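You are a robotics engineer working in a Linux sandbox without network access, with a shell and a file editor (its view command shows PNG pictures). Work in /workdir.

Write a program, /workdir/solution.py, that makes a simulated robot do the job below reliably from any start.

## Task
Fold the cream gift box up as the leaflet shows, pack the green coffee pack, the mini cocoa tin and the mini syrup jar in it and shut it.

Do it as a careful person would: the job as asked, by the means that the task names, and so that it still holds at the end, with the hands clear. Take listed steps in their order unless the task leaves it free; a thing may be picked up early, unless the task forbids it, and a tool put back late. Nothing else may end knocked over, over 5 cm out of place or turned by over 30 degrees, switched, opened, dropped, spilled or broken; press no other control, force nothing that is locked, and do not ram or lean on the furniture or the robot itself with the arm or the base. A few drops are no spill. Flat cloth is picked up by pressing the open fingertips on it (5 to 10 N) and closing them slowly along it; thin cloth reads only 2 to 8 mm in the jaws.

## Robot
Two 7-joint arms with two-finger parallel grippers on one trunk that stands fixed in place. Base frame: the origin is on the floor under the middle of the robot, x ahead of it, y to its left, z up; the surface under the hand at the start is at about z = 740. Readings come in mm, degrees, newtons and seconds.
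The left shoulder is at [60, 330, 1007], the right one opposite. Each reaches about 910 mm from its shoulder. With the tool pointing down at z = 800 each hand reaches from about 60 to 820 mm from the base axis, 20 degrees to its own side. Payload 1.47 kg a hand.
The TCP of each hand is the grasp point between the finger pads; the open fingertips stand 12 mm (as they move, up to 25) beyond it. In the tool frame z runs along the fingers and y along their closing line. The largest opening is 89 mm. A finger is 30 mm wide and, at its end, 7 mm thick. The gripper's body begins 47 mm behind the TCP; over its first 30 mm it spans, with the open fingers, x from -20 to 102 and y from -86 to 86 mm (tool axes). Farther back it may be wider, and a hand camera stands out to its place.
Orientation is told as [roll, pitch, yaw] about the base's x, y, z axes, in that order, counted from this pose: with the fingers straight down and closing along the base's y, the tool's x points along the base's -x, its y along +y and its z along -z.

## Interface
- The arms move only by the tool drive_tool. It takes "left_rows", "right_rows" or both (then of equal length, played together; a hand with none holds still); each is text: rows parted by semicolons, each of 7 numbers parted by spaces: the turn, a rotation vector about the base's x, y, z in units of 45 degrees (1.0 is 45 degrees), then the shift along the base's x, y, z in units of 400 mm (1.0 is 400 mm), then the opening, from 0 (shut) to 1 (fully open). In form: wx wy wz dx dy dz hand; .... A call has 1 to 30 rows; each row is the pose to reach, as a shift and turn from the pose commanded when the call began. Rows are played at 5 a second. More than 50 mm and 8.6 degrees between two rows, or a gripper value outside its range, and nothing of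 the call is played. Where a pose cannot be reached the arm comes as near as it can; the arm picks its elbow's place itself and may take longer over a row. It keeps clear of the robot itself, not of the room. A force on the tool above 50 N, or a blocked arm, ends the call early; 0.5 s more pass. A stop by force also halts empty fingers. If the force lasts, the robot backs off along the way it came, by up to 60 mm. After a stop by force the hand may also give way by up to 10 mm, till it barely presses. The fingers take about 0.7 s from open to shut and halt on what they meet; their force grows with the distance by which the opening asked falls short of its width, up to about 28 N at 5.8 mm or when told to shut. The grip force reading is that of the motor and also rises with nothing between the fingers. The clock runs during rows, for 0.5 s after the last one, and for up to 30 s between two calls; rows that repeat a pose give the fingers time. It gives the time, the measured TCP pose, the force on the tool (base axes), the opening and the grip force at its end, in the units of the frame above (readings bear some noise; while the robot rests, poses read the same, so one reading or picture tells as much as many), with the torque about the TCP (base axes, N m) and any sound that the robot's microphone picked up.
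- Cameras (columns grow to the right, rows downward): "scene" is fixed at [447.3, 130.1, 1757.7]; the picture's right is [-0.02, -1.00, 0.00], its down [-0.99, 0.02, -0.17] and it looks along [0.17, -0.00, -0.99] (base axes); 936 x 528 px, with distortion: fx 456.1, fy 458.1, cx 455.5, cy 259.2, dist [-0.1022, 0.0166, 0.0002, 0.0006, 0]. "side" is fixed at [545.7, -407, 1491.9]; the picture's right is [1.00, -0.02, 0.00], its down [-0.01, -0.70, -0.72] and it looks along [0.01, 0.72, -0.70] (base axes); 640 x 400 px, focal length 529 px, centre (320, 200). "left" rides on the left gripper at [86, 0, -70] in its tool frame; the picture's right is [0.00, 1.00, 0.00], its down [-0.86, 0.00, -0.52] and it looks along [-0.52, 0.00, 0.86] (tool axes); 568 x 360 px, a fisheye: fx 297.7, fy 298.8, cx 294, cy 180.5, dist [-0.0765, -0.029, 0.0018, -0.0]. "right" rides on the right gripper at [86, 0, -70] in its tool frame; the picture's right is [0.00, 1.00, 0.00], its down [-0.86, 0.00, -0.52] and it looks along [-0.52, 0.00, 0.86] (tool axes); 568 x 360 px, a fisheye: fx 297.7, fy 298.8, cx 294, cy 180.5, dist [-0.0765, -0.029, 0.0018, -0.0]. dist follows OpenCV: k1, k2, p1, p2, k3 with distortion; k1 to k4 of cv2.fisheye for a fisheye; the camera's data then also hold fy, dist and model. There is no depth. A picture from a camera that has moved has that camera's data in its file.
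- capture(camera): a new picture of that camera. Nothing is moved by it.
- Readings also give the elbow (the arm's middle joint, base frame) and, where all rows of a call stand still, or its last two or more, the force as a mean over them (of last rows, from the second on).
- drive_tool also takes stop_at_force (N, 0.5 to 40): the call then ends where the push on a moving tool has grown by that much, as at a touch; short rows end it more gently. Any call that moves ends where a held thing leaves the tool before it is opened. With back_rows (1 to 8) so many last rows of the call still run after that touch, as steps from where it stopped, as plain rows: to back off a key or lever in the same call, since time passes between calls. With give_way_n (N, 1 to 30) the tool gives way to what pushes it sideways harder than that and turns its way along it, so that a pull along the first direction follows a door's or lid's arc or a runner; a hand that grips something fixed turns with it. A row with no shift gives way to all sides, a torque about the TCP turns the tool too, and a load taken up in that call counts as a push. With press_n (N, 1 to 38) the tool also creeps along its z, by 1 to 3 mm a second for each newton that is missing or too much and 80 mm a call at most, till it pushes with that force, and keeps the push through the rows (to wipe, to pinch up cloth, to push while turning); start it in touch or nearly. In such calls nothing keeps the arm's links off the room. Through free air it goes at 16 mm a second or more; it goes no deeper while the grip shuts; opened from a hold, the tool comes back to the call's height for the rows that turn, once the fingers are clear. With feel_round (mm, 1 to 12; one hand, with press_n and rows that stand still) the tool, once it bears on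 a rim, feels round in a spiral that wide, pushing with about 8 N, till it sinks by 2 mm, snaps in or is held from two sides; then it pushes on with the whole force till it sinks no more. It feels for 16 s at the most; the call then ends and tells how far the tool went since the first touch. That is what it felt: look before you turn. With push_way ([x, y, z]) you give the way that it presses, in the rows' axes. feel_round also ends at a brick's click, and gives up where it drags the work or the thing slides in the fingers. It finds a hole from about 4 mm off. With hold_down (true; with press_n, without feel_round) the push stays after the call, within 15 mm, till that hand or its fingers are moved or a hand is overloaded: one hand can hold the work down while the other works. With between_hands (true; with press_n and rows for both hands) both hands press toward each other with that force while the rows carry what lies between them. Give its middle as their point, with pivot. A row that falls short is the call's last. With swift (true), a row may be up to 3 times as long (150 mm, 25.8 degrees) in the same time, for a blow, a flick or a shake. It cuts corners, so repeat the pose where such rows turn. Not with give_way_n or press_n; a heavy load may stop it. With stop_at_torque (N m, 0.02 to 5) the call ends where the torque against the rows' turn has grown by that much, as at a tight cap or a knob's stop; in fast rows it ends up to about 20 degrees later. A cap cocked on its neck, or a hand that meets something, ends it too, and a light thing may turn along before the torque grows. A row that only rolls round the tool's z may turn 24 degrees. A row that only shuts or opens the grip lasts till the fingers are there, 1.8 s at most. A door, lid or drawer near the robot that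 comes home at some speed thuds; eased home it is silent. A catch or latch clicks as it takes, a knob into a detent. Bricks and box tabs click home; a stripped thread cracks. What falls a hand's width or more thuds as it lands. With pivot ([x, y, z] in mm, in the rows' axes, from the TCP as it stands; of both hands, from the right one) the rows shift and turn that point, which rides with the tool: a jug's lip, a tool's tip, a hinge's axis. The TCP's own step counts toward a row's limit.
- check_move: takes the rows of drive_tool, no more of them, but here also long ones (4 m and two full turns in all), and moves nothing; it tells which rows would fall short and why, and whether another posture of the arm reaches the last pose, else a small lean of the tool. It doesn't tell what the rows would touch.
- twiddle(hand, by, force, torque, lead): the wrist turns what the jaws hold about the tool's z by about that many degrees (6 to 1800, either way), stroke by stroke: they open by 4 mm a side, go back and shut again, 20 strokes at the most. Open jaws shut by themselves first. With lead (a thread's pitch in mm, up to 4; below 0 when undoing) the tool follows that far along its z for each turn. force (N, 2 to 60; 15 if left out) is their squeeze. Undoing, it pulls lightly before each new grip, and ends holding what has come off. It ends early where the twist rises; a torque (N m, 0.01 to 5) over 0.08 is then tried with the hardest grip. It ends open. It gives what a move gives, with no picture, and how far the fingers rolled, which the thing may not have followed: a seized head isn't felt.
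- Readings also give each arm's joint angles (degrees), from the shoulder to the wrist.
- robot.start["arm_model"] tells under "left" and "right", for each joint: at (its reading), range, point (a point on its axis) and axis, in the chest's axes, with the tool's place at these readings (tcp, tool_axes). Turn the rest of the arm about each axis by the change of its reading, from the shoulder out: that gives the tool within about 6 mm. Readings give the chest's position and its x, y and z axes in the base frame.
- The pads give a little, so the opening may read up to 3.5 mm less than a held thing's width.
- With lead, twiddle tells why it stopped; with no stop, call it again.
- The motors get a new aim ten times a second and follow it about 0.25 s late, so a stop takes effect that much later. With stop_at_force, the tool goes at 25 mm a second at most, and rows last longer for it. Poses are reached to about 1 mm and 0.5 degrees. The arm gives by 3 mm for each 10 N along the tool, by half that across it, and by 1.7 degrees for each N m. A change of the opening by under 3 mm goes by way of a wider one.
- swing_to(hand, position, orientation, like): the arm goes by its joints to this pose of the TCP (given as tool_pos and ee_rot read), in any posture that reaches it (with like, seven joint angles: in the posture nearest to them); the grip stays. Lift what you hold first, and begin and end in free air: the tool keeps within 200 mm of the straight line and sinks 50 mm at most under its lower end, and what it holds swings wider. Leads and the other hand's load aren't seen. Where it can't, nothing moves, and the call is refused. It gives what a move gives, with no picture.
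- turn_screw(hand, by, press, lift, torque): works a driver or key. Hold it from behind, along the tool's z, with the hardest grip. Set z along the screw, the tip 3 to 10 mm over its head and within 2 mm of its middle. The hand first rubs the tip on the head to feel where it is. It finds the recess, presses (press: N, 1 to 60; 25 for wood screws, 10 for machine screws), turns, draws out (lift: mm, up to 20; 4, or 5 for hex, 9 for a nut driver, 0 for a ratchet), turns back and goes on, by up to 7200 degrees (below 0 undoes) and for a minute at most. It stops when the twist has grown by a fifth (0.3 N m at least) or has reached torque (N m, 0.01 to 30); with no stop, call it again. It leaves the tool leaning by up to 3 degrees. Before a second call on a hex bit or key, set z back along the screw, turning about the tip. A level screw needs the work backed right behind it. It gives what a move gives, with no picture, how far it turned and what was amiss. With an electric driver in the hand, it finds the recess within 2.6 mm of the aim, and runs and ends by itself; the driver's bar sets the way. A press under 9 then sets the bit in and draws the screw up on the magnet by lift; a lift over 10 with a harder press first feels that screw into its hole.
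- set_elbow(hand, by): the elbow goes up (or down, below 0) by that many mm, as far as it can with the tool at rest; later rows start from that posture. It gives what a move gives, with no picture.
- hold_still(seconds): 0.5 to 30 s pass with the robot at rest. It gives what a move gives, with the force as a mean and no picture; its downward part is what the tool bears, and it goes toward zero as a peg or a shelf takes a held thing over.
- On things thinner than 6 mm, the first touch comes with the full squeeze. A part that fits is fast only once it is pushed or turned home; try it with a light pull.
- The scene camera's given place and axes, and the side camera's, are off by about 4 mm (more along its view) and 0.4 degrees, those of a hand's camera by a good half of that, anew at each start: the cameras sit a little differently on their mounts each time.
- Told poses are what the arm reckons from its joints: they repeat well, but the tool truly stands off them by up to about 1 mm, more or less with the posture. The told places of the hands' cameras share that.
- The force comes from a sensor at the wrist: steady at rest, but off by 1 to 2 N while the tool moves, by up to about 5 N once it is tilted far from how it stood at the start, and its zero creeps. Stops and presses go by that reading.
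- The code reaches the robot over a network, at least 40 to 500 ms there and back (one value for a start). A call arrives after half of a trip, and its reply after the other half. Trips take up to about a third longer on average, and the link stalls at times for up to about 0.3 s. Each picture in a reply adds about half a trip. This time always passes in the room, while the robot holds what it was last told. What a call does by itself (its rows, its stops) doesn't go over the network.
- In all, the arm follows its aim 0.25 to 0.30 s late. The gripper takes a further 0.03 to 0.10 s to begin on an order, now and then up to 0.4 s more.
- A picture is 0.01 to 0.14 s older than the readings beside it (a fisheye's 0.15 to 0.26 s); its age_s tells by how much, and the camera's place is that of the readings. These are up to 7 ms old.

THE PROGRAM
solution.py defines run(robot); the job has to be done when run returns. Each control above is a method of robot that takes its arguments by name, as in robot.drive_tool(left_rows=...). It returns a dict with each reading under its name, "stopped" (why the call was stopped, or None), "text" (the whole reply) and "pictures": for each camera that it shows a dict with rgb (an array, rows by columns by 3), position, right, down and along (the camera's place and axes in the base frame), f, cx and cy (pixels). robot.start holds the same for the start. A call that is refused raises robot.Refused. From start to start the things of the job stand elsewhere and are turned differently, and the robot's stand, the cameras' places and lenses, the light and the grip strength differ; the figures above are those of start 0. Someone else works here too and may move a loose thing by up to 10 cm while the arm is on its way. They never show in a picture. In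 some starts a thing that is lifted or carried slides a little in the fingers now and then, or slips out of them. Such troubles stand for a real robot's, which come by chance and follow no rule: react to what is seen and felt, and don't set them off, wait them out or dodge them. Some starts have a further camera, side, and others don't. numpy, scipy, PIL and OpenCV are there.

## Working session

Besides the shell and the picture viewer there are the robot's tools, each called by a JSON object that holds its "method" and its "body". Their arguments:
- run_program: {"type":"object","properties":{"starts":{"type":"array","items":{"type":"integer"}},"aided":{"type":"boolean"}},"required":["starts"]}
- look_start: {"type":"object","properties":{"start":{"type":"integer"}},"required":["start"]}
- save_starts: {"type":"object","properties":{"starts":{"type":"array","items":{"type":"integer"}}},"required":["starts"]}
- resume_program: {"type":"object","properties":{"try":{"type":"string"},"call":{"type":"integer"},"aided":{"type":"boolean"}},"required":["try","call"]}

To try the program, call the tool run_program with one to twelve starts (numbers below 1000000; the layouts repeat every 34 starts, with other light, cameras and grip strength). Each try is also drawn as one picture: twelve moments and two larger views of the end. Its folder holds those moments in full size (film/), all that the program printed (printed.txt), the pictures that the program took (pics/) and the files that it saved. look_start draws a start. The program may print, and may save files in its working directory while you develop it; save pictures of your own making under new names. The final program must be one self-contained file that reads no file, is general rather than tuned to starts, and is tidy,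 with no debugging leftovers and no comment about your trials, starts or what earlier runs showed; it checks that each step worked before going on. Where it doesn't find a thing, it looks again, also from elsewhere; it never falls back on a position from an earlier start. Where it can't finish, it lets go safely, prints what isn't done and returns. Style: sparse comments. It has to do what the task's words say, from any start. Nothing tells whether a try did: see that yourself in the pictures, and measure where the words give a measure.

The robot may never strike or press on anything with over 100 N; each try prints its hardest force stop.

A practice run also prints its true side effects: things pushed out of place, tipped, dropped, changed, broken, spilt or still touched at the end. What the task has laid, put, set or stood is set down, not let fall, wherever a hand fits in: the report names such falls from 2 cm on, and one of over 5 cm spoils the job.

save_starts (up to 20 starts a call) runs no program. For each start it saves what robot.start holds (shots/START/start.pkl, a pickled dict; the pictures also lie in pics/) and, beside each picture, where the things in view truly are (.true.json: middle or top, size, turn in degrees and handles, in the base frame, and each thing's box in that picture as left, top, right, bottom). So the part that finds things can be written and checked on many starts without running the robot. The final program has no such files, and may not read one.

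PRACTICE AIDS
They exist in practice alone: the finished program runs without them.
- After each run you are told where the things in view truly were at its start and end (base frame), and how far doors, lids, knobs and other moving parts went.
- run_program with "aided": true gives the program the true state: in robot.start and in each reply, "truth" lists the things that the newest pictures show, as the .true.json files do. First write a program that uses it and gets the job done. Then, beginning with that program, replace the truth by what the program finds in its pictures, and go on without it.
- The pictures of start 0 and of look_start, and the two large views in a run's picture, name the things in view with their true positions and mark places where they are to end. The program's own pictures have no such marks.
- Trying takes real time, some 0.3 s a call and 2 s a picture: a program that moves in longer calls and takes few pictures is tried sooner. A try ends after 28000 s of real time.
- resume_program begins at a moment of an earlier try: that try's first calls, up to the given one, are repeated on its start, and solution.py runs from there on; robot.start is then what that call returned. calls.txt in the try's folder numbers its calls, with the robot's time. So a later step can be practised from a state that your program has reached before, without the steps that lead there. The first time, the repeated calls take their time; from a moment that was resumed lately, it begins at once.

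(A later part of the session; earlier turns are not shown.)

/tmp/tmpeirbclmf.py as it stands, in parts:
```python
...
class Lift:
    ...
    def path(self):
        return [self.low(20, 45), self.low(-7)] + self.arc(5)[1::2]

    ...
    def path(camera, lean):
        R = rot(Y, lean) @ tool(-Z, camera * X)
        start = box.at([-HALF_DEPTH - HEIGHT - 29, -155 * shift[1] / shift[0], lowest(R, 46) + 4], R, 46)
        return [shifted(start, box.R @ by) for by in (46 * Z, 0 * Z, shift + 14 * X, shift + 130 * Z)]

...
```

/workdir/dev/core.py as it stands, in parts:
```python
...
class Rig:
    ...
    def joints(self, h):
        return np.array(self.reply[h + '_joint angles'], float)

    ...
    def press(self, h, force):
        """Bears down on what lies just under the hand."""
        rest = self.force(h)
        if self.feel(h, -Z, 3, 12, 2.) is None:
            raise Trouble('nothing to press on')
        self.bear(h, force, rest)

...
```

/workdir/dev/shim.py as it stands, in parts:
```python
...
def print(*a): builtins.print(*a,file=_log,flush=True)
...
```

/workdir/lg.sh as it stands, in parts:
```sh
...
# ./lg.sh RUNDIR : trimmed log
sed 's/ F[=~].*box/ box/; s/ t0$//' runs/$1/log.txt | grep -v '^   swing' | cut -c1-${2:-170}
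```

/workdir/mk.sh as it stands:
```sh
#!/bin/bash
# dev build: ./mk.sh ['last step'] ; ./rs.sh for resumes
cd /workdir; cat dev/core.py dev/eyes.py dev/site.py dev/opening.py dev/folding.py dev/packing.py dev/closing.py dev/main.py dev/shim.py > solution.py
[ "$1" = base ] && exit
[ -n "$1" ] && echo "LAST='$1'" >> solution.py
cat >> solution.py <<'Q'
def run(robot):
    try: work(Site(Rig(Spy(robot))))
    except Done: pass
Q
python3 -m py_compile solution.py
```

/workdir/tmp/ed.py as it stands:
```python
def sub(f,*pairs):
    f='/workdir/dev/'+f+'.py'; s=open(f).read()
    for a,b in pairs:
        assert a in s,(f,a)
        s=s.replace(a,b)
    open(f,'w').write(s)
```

{"method": "run_program", "body": {"starts": [201,202,205,314], "aided": true}}

```text
start 201: the program ran to its end; ended at 107 s after 74 calls; force stops 0; side effects: none; picture: runs/082_start201/film.png
truly, at the start (base frame, mm): cream gift box middle [402.0, 175.0, 741.0], turned -91.0 degrees; green coffee pack middle [547.0, 383.0, 756.0], turned -176.0 degrees; cream gift box inside top [406.0, 175.0, 743.0], turned -91.0 degrees; mini cocoa tin middle [481.0, 501.0, 758.0], turned 40.0 degrees; mini syrup jar middle [470.0, 404.0, 760.0], turned 119.0 degrees; cream gift box right back ear middle [476.0, 62.0, 741.0], turned to 0.0 degrees (shut 90.0, open 0.0); cream gift box right lid wing middle [554.0, 73.0, 741.0], turned to 0.0 degrees (shut 90.0, open 0.0); cream gift box right outer wall middle [400.0, 56.0, 741.0], turned to -0.0 degrees (shut 90.0, open 0.0); cream gift box right wall top middle [400.0, 28.0, 741.0], turned to -0.0 degrees (shut 90.0, open 0.0); cream gift box right inner wall middle [400.0, 0.0, 741.0], turned to 0.0 degrees (shut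 90.0, open 0.0); cream gift box back wall middle [479.0, 175.0, 741.0], turned to -0.0 degrees (shut 90.0, open 0.0); cream gift box lid middle [554.0, 174.0, 741.0], turned to -0.0 degrees (shut 90.0, open 0.0); cream gift box left inner wall middle [404.0, 351.0, 741.0], turned to 0.0 degrees (shut 90.0, open 0.0); cream gift box left wall top middle [404.0, 323.0, 741.0], turned to -0.0 degrees (shut 90.0, open 0.0); cream gift box right front ear middle [325.0, 64.0, 741.0], turned to -0.0 degrees (shut 90.0, open 0.0); cream gift box left front ear middle [328.0, 288.0, 741.0], turned to -0.0 degrees (shut 90.0, open 0.0)
truly, at the end (base frame, mm): cream gift box middle [403.0, 175.0, 742.0], turned -90.0 degrees; green coffee pack middle [547.0, 383.0, 756.0], turned -176.0 degrees; cream gift box inside top [407.0, 175.0, 743.0], turned -90.0 degrees; mini cocoa tin middle [481.0, 501.0, 758.0], turned 40.0 degrees; mini syrup jar middle [470.0, 404.0, 760.0], turned 119.0 degrees; cream gift box left front ear middle [339.0, 287.0, 763.0], turned to 0.0 degrees (shut 90.0, open 0.0); cream gift box front wall middle [339.0, 175.0, 764.0], turned to 61.0 degrees (shut 90.0, open 0.0); cream gift box left outer wall middle [402.0, 294.0, 742.0], turned to 0.0 degrees (shut 90.0, open 0.0); cream gift box left wall top middle [402.0, 323.0, 742.0], turned to -0.0 degrees (shut 90.0, open 0.0); cream gift box left inner wall middle [402.0, 351.0, 742.0], turned to -0.0 degrees (shut 90.0, open 0.0); cream gift box left back ear middle [478.0, 288.0, 742.0], turned to 0.0 degrees (shut 90.0, open 0.0); cream gift box back wall middle [480.0, 176.0, 742.0], turned to 0.0 degrees (shut 90.0, open 0.0); cream gift box right front ear middle [340.0, 63.0, 763.0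], turned to 0.0 degrees (shut 90.0, open 0.0); cream gift box left lid wing middle [556.0, 277.0, 742.0], turned to -0.0 degrees (shut 90.0, open 0.0); cream gift box right outer wall middle [404.0, 56.0, 742.0], turned to 0.0 degrees (shut 90.0, open 0.0); cream gift box lid middle [555.0, 176.0, 742.0], turned to -0.0 degrees (shut 90.0, open 0.0)
truly, parts that move: cream gift box right back ear turns from 90 (shut) to 0 (open) degrees: 0 at the start, 0 to 0 on the way, 0 at the end; cream gift box right lid wing turns from 90 (shut) to 0 (open) degrees: 0 at the start, 0 to 0 on the way, 0 at the end; cream gift box right outer wall turns from 90 (shut) to 0 (open) degrees: -0 at the start, -0 to -0 on the way, 0 at the end; cream gift box right wall top turns from 90 (shut) to 0 (open) degrees: -0 at the start, -0 to -0 on the way, -0 at the end; cream gift box right inner wall turns from 90 (shut) to 0 (open) degrees: 0 at the start, 0 to 0 on the way, -0 at the end; cream gift box back wall turns from 90 (shut) to 0 (open) degrees: -0 at the start, -0 to -0 on the way, 0 at the end; cream gift box lid turns from 90 (shut) to 0 (open) degrees: -0 at the start, -0 to -0 on the way, -0 at the end; cream gift box left inner wall turns from 90 (shut) to 0 (open) degrees: 0 at the start, 0 to 0 on the way, -0 at the end

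start 202: the program ran to its end; ended at 109 s after 79 calls; force stops 0; side effects: none; picture: runs/082_start202/film.png
truly, at the start (base frame, mm): cream gift box middle [581.0, 76.0, 741.0], turned -67.0 degrees; green coffee pack middle [465.0, 355.0, 756.0], turned 172.0 degrees; cream gift box inside top [584.0, 78.0, 743.0], turned -67.0 degrees; mini cocoa tin middle [740.0, 475.0, 758.0], turned 20.0 degrees; mini syrup jar middle [667.0, 381.0, 760.0], turned -17.0 degrees; cream gift box front wall middle [510.0, 47.0, 741.0], turned to 0.0 degrees (shut 90.0, open 0.0); cream gift box right front ear middle [554.0, -56.0, 741.0], turned to -0.0 degrees (shut 90.0, open 0.0); cream gift box right outer wall middle [627.0, -34.0, 741.0], turned to -0.0 degrees (shut 90.0, open 0.0); cream gift box left front ear middle [468.0, 151.0, 741.0], turned to -0.0 degrees (shut 90.0, open 0.0); cream gift box right wall top middle [638.0, -60.0, 741.0], turned to -0.0 degrees (shut 90.0, open 0.0); cream gift box right inner wall middle [649.0, -86.0, 741.0], turned to 0.0 degrees (shut 90.0, open 0.0); cream gift box left outer wall middle [535.0, 186.0, 741.0], turned to -0.0 degrees (shut 90.0, open 0.0); cream gift box back wall middle [652.0, 106.0, 741.0], turned to -0.0 degrees (shut 90.0, open 0.0); cream gift box right back ear middle [694.0, 2.0, 741.0], turned to 0.0 degrees (shut 90.0, open 0.0); cream gift box left wall top middle [524.0, 213.0, 741.0], turned to -0.0 degrees (shut 90.0, open 0.0); cream gift box left inner wall middle [513.0, 238.0, 741.0], turned to 0.0 degrees (shut 90.0, open 0.0)
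truly, at the end (base frame, mm): cream gift box middle [583.0, 77.0, 742.0], turned -66.0 degrees; green coffee pack middle [465.0, 355.0, 756.0], turned 172.0 degrees; cream gift box inside top [586.0, 79.0, 743.0], turned -66.0 degrees; mini cocoa tin middle [740.0, 475.0, 758.0], turned 20.0 degrees; mini syrup jar middle [667.0, 381.0, 760.0], turned -17.0 degrees; cream gift box left front ear middle [479.0, 154.0, 763.0], turned to 0.0 degrees (shut 90.0, open 0.0); cream gift box left inner wall middle [511.0, 238.0, 743.0], turned to -0.0 degrees (shut 90.0, open 0.0); cream gift box left wall top middle [522.0, 212.0, 742.0], turned to -0.0 degrees (shut 90.0, open 0.0); cream gift box left outer wall middle [534.0, 186.0, 742.0], turned to 0.7 degrees (shut 90.0, open 0.0); cream gift box left back ear middle [606.0, 211.0, 742.0], turned to 0.0 degrees (shut 90.0, open 0.0); cream gift box front wall middle [524.0, 51.0, 764.0], turned to 60.0 degrees (shut 90.0, open 0.0)
truly, parts that move: cream gift box front wall turns from 90 (shut) to 0 (open) degrees: 0 at the start, 0 to 121 on the way, 60 at the end; cream gift box right front ear turns from 90 (shut) to 0 (open) degrees: -0 at the start, -0 to -0 on the way, 0 at the end; cream gift box right outer wall turns from 90 (shut) to 0 (open) degrees: -0 at the start, -0 to 0.1 on the way, 0.1 at the end; cream gift box left front ear turns from 90 (shut) to 0 (open) degrees: -0 at the start, -0 to -0 on the way, 0 at the end; cream gift box right wall top turns from 90 (shut) to 0 (open) degrees: -0 at the start, -0 to -0 on the way, -0 at the end; cream gift box right inner wall turns from 90 (shut) to 0 (open) degrees: 0 at the start, 0 to 0 on the way, -0 at the end; cream gift box left outer wall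 turns from 90 (shut) to 0 (open) degrees: -0 at the start, -0 to 0.8 on the way, 0.7 at the end; cream gift box back wall turns from 90 (shut) to 0 (open) degrees: -0 at the start, -0 to 0.3 on the way, 0.1 at the end

start 205: the program ran to its end; ended at 153 s after 111 calls; force stops 1, the hardest at 50 N; side effects: none; picture: runs/082_start205/film.png
truly, at the start (base frame, mm): cream gift box middle [570.0, 143.0, 741.0], turned -116.0 degrees; green coffee pack middle [759.0, 431.0, 756.0], turned 97.0 degrees; cream gift box inside top [574.0, 141.0, 743.0], turned -116.0 degrees; mini cocoa tin middle [601.0, 444.0, 758.0], turned -62.0 degrees; mini syrup jar middle [676.0, 416.0, 760.0], turned 114.0 degrees; cream gift box right front ear middle [454.0, 74.0, 741.0], turned to -0.0 degrees (shut 90.0, open 0.0); cream gift box right inner wall middle [494.0, -16.0, 741.0], turned to 0.0 degrees (shut 90.0, open 0.0); cream gift box right wall top middle [506.0, 10.0, 741.0], turned to -0.0 degrees (shut 90.0, open 0.0); cream gift box right outer wall middle [519.0, 36.0, 741.0], turned to -0.0 degrees (shut 90.0, open 0.0); cream gift box front wall middle [501.0, 176.0, 741.0], turned to 0.0 degrees (shut 90.0, open 0.0); cream gift box left front ear middle [550.0, 277.0, 741.0], turned to -0.0 degrees (shut 90.0, open 0.0); cream gift box right back ear middle [590.0, 9.0, 741.0], turned to 0.0 degrees (shut 90.0, open 0.0); cream gift box back wall middle [640.0, 110.0, 741.0], turned to -0.0 degrees (shut 90.0, open 0.0); cream gift box left inner wall middle [646.0, 302.0, 741.0], turned to 0.0 degrees (shut 90.0, open 0.0); cream gift box left wall top middle [634.0, 276.0, 741.0], turned to -0.0 degrees (shut 90.0, open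 0.0); cream gift box left outer wall middle [622.0, 250.0, 741.0], turned to -0.0 degrees (shut 90.0, open 0.0)
truly, at the end (base frame, mm): cream gift box middle [574.0, 141.0, 742.0], turned -118.0 degrees; green coffee pack middle [759.0, 431.0, 756.0], turned 97.0 degrees; cream gift box inside top [578.0, 139.0, 743.0], turned -118.0 degrees; mini cocoa tin middle [601.0, 444.0, 758.0], turned -62.0 degrees; mini syrup jar middle [676.0, 416.0, 760.0], turned 114.0 degrees; cream gift box front wall middle [517.0, 171.0, 763.0], turned to 60.3 degrees (shut 90.0, open 0.0); cream gift box left front ear middle [571.0, 269.0, 762.0], turned to 0.0 degrees (shut 90.0, open 0.0); cream gift box right front ear middle [465.0, 71.0, 762.0], turned to 0.0 degrees (shut 90.0, open 0.0); cream gift box left outer wall middle [630.0, 246.0, 742.0], turned to 0.3 degrees (shut 90.0, open 0.0); cream gift box left wall top middle [643.0, 271.0, 742.0], turned to -0.0 degrees (shut 90.0, open 0.0); cream gift box right outer wall middle [518.0, 36.0, 742.0], turned to 0.8 degrees (shut 90.0, open 0.0); cream gift box left inner wall middle [657.0, 296.0, 742.0], turned to -0.0 degrees (shut 90.0, open 0.0); cream gift box right wall top middle [505.0, 10.0, 742.0], turned to -0.0 degrees (shut 90.0, open 0.0)
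truly, parts that move: cream gift box right front ear turns from 90 (shut) to 0 (open) degrees: -0 at the start, -0 to -0 on the way, 0 at the end; cream gift box right inner wall turns from 90 (shut) to 0 (open) degrees: 0 at the start, 0 to 0 on the way, -0 at the end; cream gift box right wall top turns from 90 (shut) to 0 (open) degrees: -0 at the start, -0 to -0 on the way, -0 at the end; cream gift box right outer wall turns from 90 (shut) to 0 (open) degrees: -0 at the start, -0 to 0.9 on the way, 0.8 at the end; cream gift box front wall turns from 90 (shut) to 0 (open) degrees: 0 at the start, 0 to 121.7 on the way, 60.3 at the end; cream gift box left front ear turns from 90 (shut) to 0 (open) degrees: -0 at the start, -0 to -0 on the way, 0 at the end; cream gift box right back ear turns from 90 (shut) to 0 (open) degrees: 0 at the start, 0 to 0.1 on the way, 0 at the end; cream gift box back wall turns from 90 (shut) to 0 (open) degrees: -0 at the start, -0 to 0.3 on the way, 0.1 at the end

start 314: the program ran to its end; ended at 138 s after 77 calls; force stops 0; side effects: none; picture: runs/082_start314/film.png
truly, at the start (base frame, mm): cream gift box middle [552.0, 104.0, 741.0], turned -81.0 degrees; green coffee pack middle [606.0, 448.0, 756.0], turned 88.0 degrees; cream gift box inside top [556.0, 105.0, 743.0], turned -81.0 degrees; mini cocoa tin middle [523.0, 353.0, 758.0], turned -46.0 degrees; mini syrup jar middle [669.0, 302.0, 760.0], turned 159.0 degrees; cream gift box right front ear middle [494.0, -18.0, 741.0], turned to -0.0 degrees (shut 90.0, open 0.0); cream gift box front wall middle [476.0, 93.0, 741.0], turned to 0.0 degrees (shut 90.0, open 0.0); cream gift box right outer wall middle [570.0, -14.0,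 741.0], turned to -0.0 degrees (shut 90.0, open 0.0); cream gift box right wall top middle [574.0, -42.0, 741.0], turned to -0.0 degrees (shut 90.0, open 0.0); cream gift box right inner wall middle [578.0, -70.0, 741.0], turned to 0.0 degrees (shut 90.0, open 0.0); cream gift box left front ear middle [461.0, 204.0, 741.0], turned to -0.0 degrees (shut 90.0, open 0.0); cream gift box left inner wall middle [526.0, 278.0, 741.0], turned to 0.0 degrees (shut 90.0, open 0.0); cream gift box right back ear middle [643.0, 4.0, 741.0], turned to 0.0 degrees (shut 90.0, open 0.0); cream gift box left wall top middle [530.0, 250.0, 741.0], turned to -0.0 degrees (shut 90.0, open 0.0); cream gift box back wall middle [628.0, 115.0, 741.0], turned to -0.0 degrees (shut 90.0, open 0.0); cream gift box left outer wall middle [534.0, 222.0, 741.0], turned to -0.0 degrees (shut 90.0, open 0.0)
truly, at the end (base frame, mm): cream gift box middle [554.0, 105.0, 742.0], turned -80.0 degrees; green coffee pack middle [606.0, 448.0, 756.0], turned 88.0 degrees; cream gift box inside top [558.0, 105.0, 743.0], turned -80.0 degrees; mini cocoa tin middle [523.0, 353.0, 758.0], turned -46.0 degrees; mini syrup jar middle [669.0, 302.0, 760.0], turned 159.0 degrees; cream gift box left front ear middle [472.0, 204.0, 763.0], turned to 0.0 degrees (shut 90.0, open 0.0); cream gift box left inner wall middle [523.0, 278.0, 742.0], turned to -0.0 degrees (shut 90.0, open 0.0); cream gift box left wall top middle [528.0, 250.0, 742.0], turned to -0.0 degrees (shut 90.0, open 0.0); cream gift box left outer wall middle [533.0, 222.0, 742.0], turned to 0.0 degrees (shut 90.0, open 0.0); cream gift box front wall middle [491.0, 93.0, 763.0], turned to 60.6 degrees (shut 90.0, open 0.0); cream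 gift box left back ear middle [608.0, 228.0, 742.0], turned to 0.0 degrees (shut 90.0, open 0.0); cream gift box right front ear middle [511.0, -17.0, 763.0], turned to 0.0 degrees (shut 90.0, open 0.0); cream gift box back wall middle [630.0, 118.0, 742.0], turned to 0.1 degrees (shut 90.0, open 0.0)
truly, parts that move: cream gift box right front ear turns from 90 (shut) to 0 (open) degrees: -0 at the start, -0 to -0 on the way, 0 at the end; cream gift box front wall turns from 90 (shut) to 0 (open) degrees: 0 at the start, 0 to 120 on the way, 60.6 at the end; cream gift box right outer wall turns from 90 (shut) to 0 (open) degrees: -0 at the start, -0 to 0.1 on the way, 0 at the end; cream gift box right wall top turns from 90 (shut) to 0 (open) degrees: -0 at the start, -0 to -0 on the way, -0 at the end; cream gift box right inner wall turns from 90 (shut) to 0 (open) degrees: 0 at the start, 0 to 0 on the way, -0 at the end; cream gift box left front ear turns from 90 (shut) to 0 (open) degrees: -0 at the start, -0 to -0 on the way, 0 at the end; cream gift box left inner wall turns from 90 (shut) to 0 (open) degrees: 0 at the start, 0 to 0 on the way, -0 at the end; cream gift box right back ear turns from 90 (shut) to 0 (open) degrees: 0 at the start, 0 to 0 on the way, 0 at the end
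```

```bash
cd /workdir; for s in 201 202 205 314; do echo == $s; grep -E "^(arc|pin|edge|level|   !|Trouble|resync|lifted|gauge)" runs/082_start$s/log.txt | grep -vE "^arc 1[4-9]" | sed -E 's/ c[0-9]+ t[0-9]+//; s/ gap[0-9.\/]+//' | cut -c1-170; done
```

```text
== 201
level 0.9 R F[ 0.1 -0.2  1.7]  box[402, 175, 741] -1 t0
edge at 5.0 R F[-8.  -0.9  1.8]  box[402, 175, 741] -1 t0
pin [112.2  45.7  11.7] z [  1.6 -57.7 -81.7] x [  1.1  81.7 -57.6] lift cam -1 lean 25
arc 0 pinF[ 0.4 -0.9 27.9] pin[112.6  45.8  11.7] astray 5.3 F[-7.1  0.1 -2. ] F=6 box[402, 175, 741] 0 t0
arc 1 pinF[ 1.8 -1.1 27.3] pin[112.9  45.7  11.7] astray 4.8 F[-6.2  0.9 -2.5] F=8 box[403, 175, 741] 0 t0
arc 2 pinF[ 2.1 -0.9 27.3] pin[113.   45.7  11.7] astray 4.6 F[-5.4 -0.4 -3.3] F=11 box[403, 175, 741] 0 t0
arc 3 pinF[ 2.9 -1.4 26.2] pin[113.1  45.6  11.6] astray 5.2 F[-5.9  0.3 -4.3] F=14 box[403, 175, 741] 0 t0
arc 4 pinF[ 3.3 -1.3 26.4] pin[113.4  45.6  11.6] astray 5.9 F[-7.  -1.4 -3.2] F=19 box[404, 175, 741] 0 t0
arc 5 pinF[ 3.5 -1.5 25.6] pin[113.4  45.6  11.6] astray 5.5 F[-7.6 -2.6 -1.3] F=26 box[404, 175, 741] 0 t0
arc 6 pinF[ 3.5 -1.6 25.8] pin[113.4  45.6  11.6] astray 7.5 F[-9.3 -2.4 -0.7] F=32 box[404, 175, 741] 0 t0
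arc 7 pinF[ 3.6 -1.6 26. ] pin[113.5  45.6  11.6] astray 5.1 F[-6.7 -0.2 -0.6] F=46 box[404, 175, 741] 0 t0
arc 8 pinF[ 3.6 -1.4 26.3] pin[113.5  45.6  11.6] astray 3.7 F[-4.8  0.3 -0.4] F=58 box[404, 175, 741] 0 t0
arc 9 pinF[ 3.2 -1.5 26.2] pin[113.5  45.6  11.6] astray 3.0 F[-4.6  0.4 -0.6] F=69 box[404, 175, 741] 0 t0
arc 10 pinF[ 3.5 -1.2 26.2] pin[113.5  45.6  11.6] astray 3.4 F[-5.   0.4  0.4] F=80 box[404, 175, 741] 0 t0
arc 11 pinF[ 3.6 -1.5 26.3] pin[113.5  45.6  11.6] astray 4.0 F[-4.5  0.4  1.2] F=92 box[404, 175, 741] 0 t0
arc 12 pinF[ 3.5 -1.3 26. ] pin[113.5  45.6  11.6] astray 3.6 F[-4.2  0.3  2.2] F=109 box[404, 175, 741] 0 t0
arc 13 pinF[ 3.5 -1.2 26.4] pin[113.5  45.6  11.6] astray 3.6 F[-3.3  1.   1.8] F=122 box[404, 175, 741] 0 t0
lifted R F[ 0.6  0.9 -0.3] F=61 box[404, 175, 741] 0 t0
gauge front 61 (148/32) F=61 box[403, 175, 742] 0 t0
== 202
level 1.5 R F[ 0.  -0.9  1.4]  box[581, 76, 741] 23 t0
edge at 6.5 R F[-9.9 -4.5  4.7]  box[581, 76, 741] 23 t0
pin [112.1  46.1  11.5] z [  1.9 -58.2 -81.3] x [  1.5  81.3 -58.2] lift cam -1 lean 25
arc 0 pinF[ 1.2  0.2 27.7] pin[112.8  46.   11.6] astray 4.7 F[-7.5 -0.   1.2] F=6 box[582, 76, 741] 23 t0
arc 1 pinF[ 1.3  0.1 27.9] pin[113.   46.1  11.8] astray 5.1 F[-5.7  0.8 -0.9] F=8 box[582, 76, 741] 23 t0
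arc 2 pinF[ 0.8 -0.3 28.1] pin[113.1  46.2  11.8] astray 5.2 F[-5.   0.4 -2.7] F=10 box[582, 76, 741] 23 t0
arc 3 pinF[ 1.6 -0.7 27.6] pin[113.3  46.1  11.8] astray 5.9 F[-4.8  0.3 -3.9] F=14 box[582, 76, 741] 23 t0
arc 4 pinF[ 2.4 -0.8 27.5] pin[113.8  45.8  11.8] astray 5.5 F[-4.2  0.  -4.3] F=19 box[583, 77, 741] 24 t0
arc 5 pinF[ 1.7 -0.1 28.2] pin[113.7  45.8  11.8] astray 6.9 F[-7.1 -1.  -2.9] F=24 box[583, 77, 741] 24 t0
arc 6 pinF[ 2.4 -1.  27.3] pin[113.7  45.8  11.8] astray 8.2 F[-12.6  -1.1   0.9] F=30 box[583, 77, 741] 24 t0
arc 7 pinF[ 3.2 -0.2 27.4] pin[114.3  46.2  11.8] astray 5.0 F[-7.2 -0.   1. ] F=44 box[584, 77, 741] 24 t0
arc 8 pinF[ 2.9 -0.6 27.5] pin[114.3  46.2  11.8] astray 3.6 F[-5.7 -0.3  0.6] F=56 box[584, 77, 741] 24 t0
arc 9 pinF[ 3.  -1.1 27. ] pin[114.2  46.2  11.8] astray 2.1 F[-4.7  0.4  0.7] F=68 box[584, 77, 741] 24 t0
arc 10 pinF[ 3.1 -0.8 27. ] pin[114.2  46.2  11.8] astray 2.9 F[-5.1  0.3  0.3] F=78 box[584, 77, 741] 24 t0
arc 11 pinF[ 3.1 -0.7 27.3] pin[114.2  46.2  11.8] astray 1.9 F[-4.1  0.8  1. ] F=91 box[584, 77, 741] 24 t0
arc 12 pinF[ 3.  -0.5 27.6] pin[114.3  46.2  11.8] astray 2.3 F[-4.5  0.1  2.6] F=106 box[584, 77, 741] 24 t0
arc 13 pinF[ 2.8 -0.5 27.5] pin[114.3  46.2  11.8] astray 2.0 F[-4.   0.1  2.1] F=121 box[584, 77, 741] 24 t0
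lifted R F[ 0.  -0.1  0. ] F=60 box[584, 77, 741] 24 t0
gauge front 60 (72/12) F=60 box[583, 77, 742] 24 t0
== 205
level 1.4 L F[-0.1  0.7  3.9]  box[570, 143, 741] -26 t0
   ! call 38 stopped in row 1 (right hand): the force on the tool passed its limit at 50 N (the reading {}
resync 4.9 L F[0.2 0.3 0. ]  box[572, 142, 741] -26 t0
Trouble in the step "raise the front wall": a move was stopped: stopped in row 1 (right hand): the force on the tool passed its limit at 50 N (the readings are from after
resync 25.7 R F[ 0.  -0.2  0.1]  box[572, 142, 742] -26 t0
level 0.9 L F[-1.   0.9  2. ]  box[572, 143, 741] -26 t0
edge at 5.0 L F[-9.2  4.4  4.6]  box[572, 143, 741] -27 t0
pin [112.  -45.5  11.6] z [  0.5  60.1 -80. ] x [  1.9 -79.9 -60. ] lift cam -1 lean 25
arc 0 pinF[ 0.9 -0.2 27.3] pin[112.4 -45.7  12. ] astray 4.5 F[-7.3  0.5 -0.1] F=6 box[573, 142, 741] -27 t0
arc 1 pinF[ 1.  -0.6 27.5] pin[112.4 -45.7  12. ] astray 4.8 F[-6.6  0.9 -1.7] F=8 box[573, 142, 741] -27 t0
arc 2 pinF[ 1.3  0.2 26.8] pin[112.5 -45.7  12. ] astray 5.1 F[-7.  -0.  -1.7] F=11 box[573, 142, 741] -27 t0
arc 3 pinF[ 0.8 -0.6 27.6] pin[112.7 -45.7  12. ] astray 6.1 F[-5.7  1.3 -3.7] F=14 box[573, 142, 741] -27 t0
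arc 4 pinF[ 1.3 -0.  27. ] pin[112.8 -45.8  12. ] astray 6.2 F[-7.6  1.3 -2.6] F=20 box[573, 142, 741] -27 t0
arc 5 pinF[ 1.3  0.2 27. ] pin[112.9 -45.7  12. ] astray 6.8 F[-8.8  0.8 -1.9] F=26 box[573, 142, 741] -27 t0
arc 6 pinF[ 2.1  0.6 26.6] pin[113.6 -45.8  11.8] astray 6.3 F[-11.    0.2   1. ] F=33 box[574, 142, 741] -27 t0
arc 7 pinF[ 2.8  1.4 26. ] pin[114.4 -45.8  12. ] astray 3.8 F[-7.6  0.3  0.7] F=45 box[576, 141, 741] -28 t0
arc 8 pinF[ 2.7  0.7 27. ] pin[114.5 -45.8  12. ] astray 2.5 F[-6.1  0.3  0.7] F=57 box[576, 141, 741] -28 t0
arc 9 pinF[ 2.4  0.5 27.1] pin[114.5 -45.7  12. ] astray 2.9 F[-2.8  1.3 -2.8] F=66 box[576, 141, 741] -28 t0
arc 10 pinF[ 2.5  0.5 26.9] pin[114.5 -45.8  12. ] astray 3.5 F[-4.8  0.4 -1.5] F=77 box[576, 141, 741] -28 t0
arc 11 pinF[ 2.6  0.9 26.7] pin[114.5 -45.7  12. ] astray 1.9 F[-4.1  0.2  0.9] F=92 box[576, 141, 741] -28 t0
arc 12 pinF[ 2.8  0.7 26.6] pin[114.5 -45.7  12. ] astray 1.1 F[-4.4 -0.4  2. ] F=108 box[576, 141, 741] -28 t0
arc 13 pinF[ 2.8  0.7 26.6] pin[114.5 -45.7  12. ] astray 1.5 F[-4.3 -0.4  1.9] F=122 box[576, 141, 741] -28 t0
lifted L F[-0.1  0.3 -0.4] F=60 box[576, 141, 741] -28 t0
gauge front 61 (61/4) F=60 box[574, 141, 742] -28 t0
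== 314
level 0.8 R F[ 0.8 -0.2  1.3]  box[552, 104, 741] 9 t0
edge at 6.5 R F[-9.3 -2.5  3.2]  box[552, 104, 741] 9 t0
pin [112.1  45.7  11.7] z [  2.  -58.4 -81.2] x [  1.1  81.2 -58.4] lift cam -1 lean 25
arc 0 pinF[-0.3 -1.1 26.4] pin[113.   45.4  11.6] astray 4.8 F[-5.7  0.7 -0.9] F=6 box[553, 104, 741] 9 t0
arc 1 pinF[ 0.3 -1.7 25.6] pin[113.2  45.4  11.6] astray 4.6 F[-5.   0.4 -2.4] F=8 box[553, 104, 741] 9 t0
arc 2 pinF[ 0.7 -1.7 25.8] pin[113.4  45.2  11.6] astray 4.9 F[-5.4 -0.5 -1.9] F=10 box[554, 104, 741] 9 t0
arc 3 pinF[ 1.2 -2.1 25.3] pin[113.8  45.4  11.8] astray 5.1 F[-4.5 -0.  -4.1] F=14 box[554, 104, 741] 9 t0
arc 4 pinF[ 1.8 -1.8 25.3] pin[114.3  45.3  11.8] astray 4.4 F[-4.3 -1.2 -3.4] F=20 box[555, 104, 741] 10 t0
arc 5 pinF[ 2.  -2.2 24.7] pin[114.4  45.3  11.8] astray 5.3 F[-7.2 -1.5 -2.6] F=25 box[555, 104, 741] 10 t0
arc 6 pinF[ 1.9 -1.9 25. ] pin[114.4  45.3  11.8] astray 6.5 F[-10.3  -1.9   0. ] F=31 box[555, 104, 741] 10 t0
arc 7 pinF[ 2.8 -2.  24.5] pin[114.7  45.7  12. ] astray 5.1 F[-7.9 -0.5  1. ] F=44 box[556, 104, 741] 10 t0
arc 8 pinF[ 2.6 -2.  25. ] pin[114.8  45.7  12. ] astray 2.9 F[-5.6 -1.   0.8] F=56 box[556, 104, 741] 10 t0
arc 9 pinF[ 2.8 -2.1 24.9] pin[114.8  45.8  12. ] astray 2.6 F[-3.8  0.6 -1.4] F=67 box[556, 104, 741] 10 t0
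arc 10 pinF[ 2.7 -2.  24.9] pin[114.8  45.8  12. ] astray 3.4 F[-4.9  0.  -0.6] F=76 box[556, 104, 741] 10 t0
arc 11 pinF[ 3.3 -2.3 24.3] pin[114.8  45.8  12. ] astray 2.4 F[-4.3 -1.2  2.3] F=91 box[556, 104, 741] 10 t0
arc 12 pinF[ 2.8 -1.8 25.1] pin[114.8  45.8  12. ] astray 2.4 F[-4.1  0.   3. ] F=107 box[556, 104, 741] 10 t0
arc 13 pinF[ 2.9 -2.1 24.7] pin[114.8  45.8  12. ] astray 2.9 F[-3.7 -0.3  2.8] F=120 box[556, 104, 741] 10 t0
lifted R F[ 0.1 -0.3  0.5] F=61 box[556, 104, 741] 10 t0
gauge front 61 (91/18) F=61 box[554, 105, 742] 10 t0
```

```bash
cd /workdir; for r in 050_start8 054_start1 058_start44; do echo == $r; grep -B3 -A1 "passed its limit" runs/$r/log.txt | sed -E 's/ F[=~].*box/ box/' | cut -c1-150 | head -8; done; grep -h "force stop" runs/*/printed.txt | head -3; python3 - <<'P'
import json,numpy as np
np.set_printoptions(precision=1,suppress=True,linewidth=200)
for l in open('/workdir/runs/082_start205/joints.txt'):
    d=json.loads(l)
    if 16<=d[0]<=40: print(d[0],'R',np.array(d[8]),np.array(d[9]),np.array(d[11]),d[12],'| L F',np.array(d[5]))
P
```

```text
== 050_start8
rim at 65.4 R c202 t328 F[-12.   -9.2  31.8] gap9.5 box[444, 22, 776] 2 t41
Trouble in the step "seat the side walls": the right wall did not seat
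plan 0 least 30 swing L c205 t333 F[-0.1  0.1  8.3] gap24.3 box[428, 10, 889] 1 t41
   ! call 207 stopped (left hand): the force on the tool passed its limit at 59 N (the readings are from {}
   swing left [ -47.  -55.   35.  141.   28.   89. -115.] [-57. -59.  67. 131.  52.  77. 114.] 336.6
While moving away: a swing was stopped: stopped (left hand): the force on the tool passed its limit at 59 N (the readings are from after the stop); th
== seat the side walls c207 t337 box[387, 59, 918] -9 t31
plan 0 least 41 R c207 t337 F[-4.8 11.5 -2.1] gap12.2 box[387, 59, 918] -9 t31
== 054_start1
locate [570.6 143. ] -25.7 share 0.76/0.76 c16 t38  box[570, 143, 741] -26 t0
locate [570.8 143. ] -25.7 share 0.71/0.71 c29 t50  box[570, 143, 741] -26 t0
level 1.5 L c33 t54 F[-0.7  0.1  1.8] gap25.6/0.1  box[570, 143, 741] -26 t0
   ! call 39 stopped in row 1 (right hand): the force on the tool passed its limit at 50 N (the reading {}
Trouble in the step "raise the front wall": a move was stopped: stopped in row 1 (right hand): the force on the tool passed its limit at 50 N (the rea
While letting go: a move was stopped: the hand fell short
== 058_start44
   ! call 0 stopped in row 10 (right hand): the force on the tool passed its limit at 50 N (the readin {}
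left c3 t214 F[-0.1  0.2  0.4] gap2.7/20.0 box[472, 16, 742] 0 t0
--
chest position: [-0.0, -0.3, 1007.0]
chest axes: [[1.0, 0.0, 0.0], [0.0, 1.0, 0.0], [0.0, 0.0, 1.0]]
stops so far: 1, the hardest at 50 N
stopped in row 10 (right hand): the force on the tool passed its limit at 50 N (the readings are from after the stop); the commanded pose is now the m
17 R [569.7 119.1 774.2] [  0.2 -34.9  64.3] [ 0.  -0.2  0.1] 0.0 | L F [0.1 0.2 0.1]
18 R [570.1 118.7 772.9] [  0.2 -34.9  64.2] [ 0.  -0.5 -0.4] 0.0 | L F [0.1 0.2 0.1]
19 R [570.  118.9 771.5] [  0.1 -35.   64.2] [ 0.  -0.5  1.5] 0.0 | L F [0.2 0.3 0.2]
20 R [570.  118.9 771.3] [  0.1 -35.   64.2] [-1.4 -1.4  4.8] 0.0 | L F [0.2 0.4 0.2]
21 R [569.9 118.9 771.1] [  0.  -35.2  64.4] [-2.9 -2.2  9.9] 0.0 | L F [0.3 0.3 0.2]
22 R [569.8 118.8 771. ] [ -0.1 -35.5  64.4] [-3.5 -3.2 15.8] 0.0 | L F [0.3 0.3 0.1]
23 R [569.9 118.8 771. ] [ -0.4 -36.   64.5] [-3.5 -2.6 21. ] 0.0 | L F [0.2 0.2 0.2]
24 R [569.7 118.6 770.9] [ -0.6 -36.3  64.7] [-1.6 -2.  24.8] 0.0 | L F [0.1 0.3 0.1]
25 R [569.6 118.6 770.9] [ -0.7 -36.5  64.8] [-1.5 -1.1 26.9] 0.0 | L F [0.  0.2 0.1]
28 R [569.6 118.6 770.9] [ -0.7 -36.5  64.7] [-1.9 -1.2 26.9] 0.0 | L F [0.2 0.2 0.3]
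29 R [569.7 118.6 770.9] [ -0.7 -36.5  64.7] [-1.5 -1.1 26.3] 0.0 | L F [0.3 0.1 0.2]
30 R [569.7 118.6 770.9] [ -0.7 -36.5  64.7] [-1.7 -1.1 26.3] 0.0 | L F [ 0.2 -0.1  0.3]
31 R [569.7 118.6 770.9] [ -0.7 -36.5  64.7] [-1.8 -1.1 26.5] 0.0 | L F [0.3 0.2 0.3]
32 R [569.7 118.6 770.9] [ -0.7 -36.5  64.7] [-1.6 -1.3 26.2] 0.0 | L F [-0.1  0.7  3.9]
33 R [569.7 118.6 770.9] [ -0.7 -36.5  64.7] [-2.  -1.3 26.9] 0.0 | L F [0.3 0.3 0.1]
34 R [569.7 118.6 770.9] [ -0.7 -36.5  64.7] [-2.1 -1.3 26.9] 0.0 | L F [-0.1  0.3  0.5]
35 R [569.7 118.6 770.9] [ -0.7 -36.5  64.7] [-2.  -1.1 26.7] 0.0 | L F [-2.4  1.5  1.4]
36 R [569.7 118.6 770.9] [ -0.7 -36.5  64.7] [-1.8 -1.  26.6] 0.0 | L F [-5.   1.3  2.5]
37 R [569.7 118.6 770.9] [ -0.7 -36.5  64.7] [-1.7 -1.1 26.5] 0.0 | L F [-5.9  2.9  3.3]
38 R [570.3 117.8 771.6] [ -0.8 -36.5  64.6] [-1.7 -2.1  3.8] 0.0 | L F [0.2 0.3 0. ]
39 R [570.4 117.9 771.5] [ -0.8 -36.6  64.6] [0.2 0.  2.1] 0.0 | L F [-0.2  0.1  0.1]
40 R [551.8  82.  827.4] [ -0.8 -36.6  64.6] [ 0.  -0.2  0.1] 0.0 | L F [0.1 0.1 0.3]
```

```bash
cd /workdir; python3 - <<'P'
import sys; sys.path.insert(0,'tmp')
from ed import sub
sub('opening',("rig.press(other, 30)","rig.press(other, 24)"))
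P
./mk.sh 'raise the front wall'
```

```text
(no output)
```

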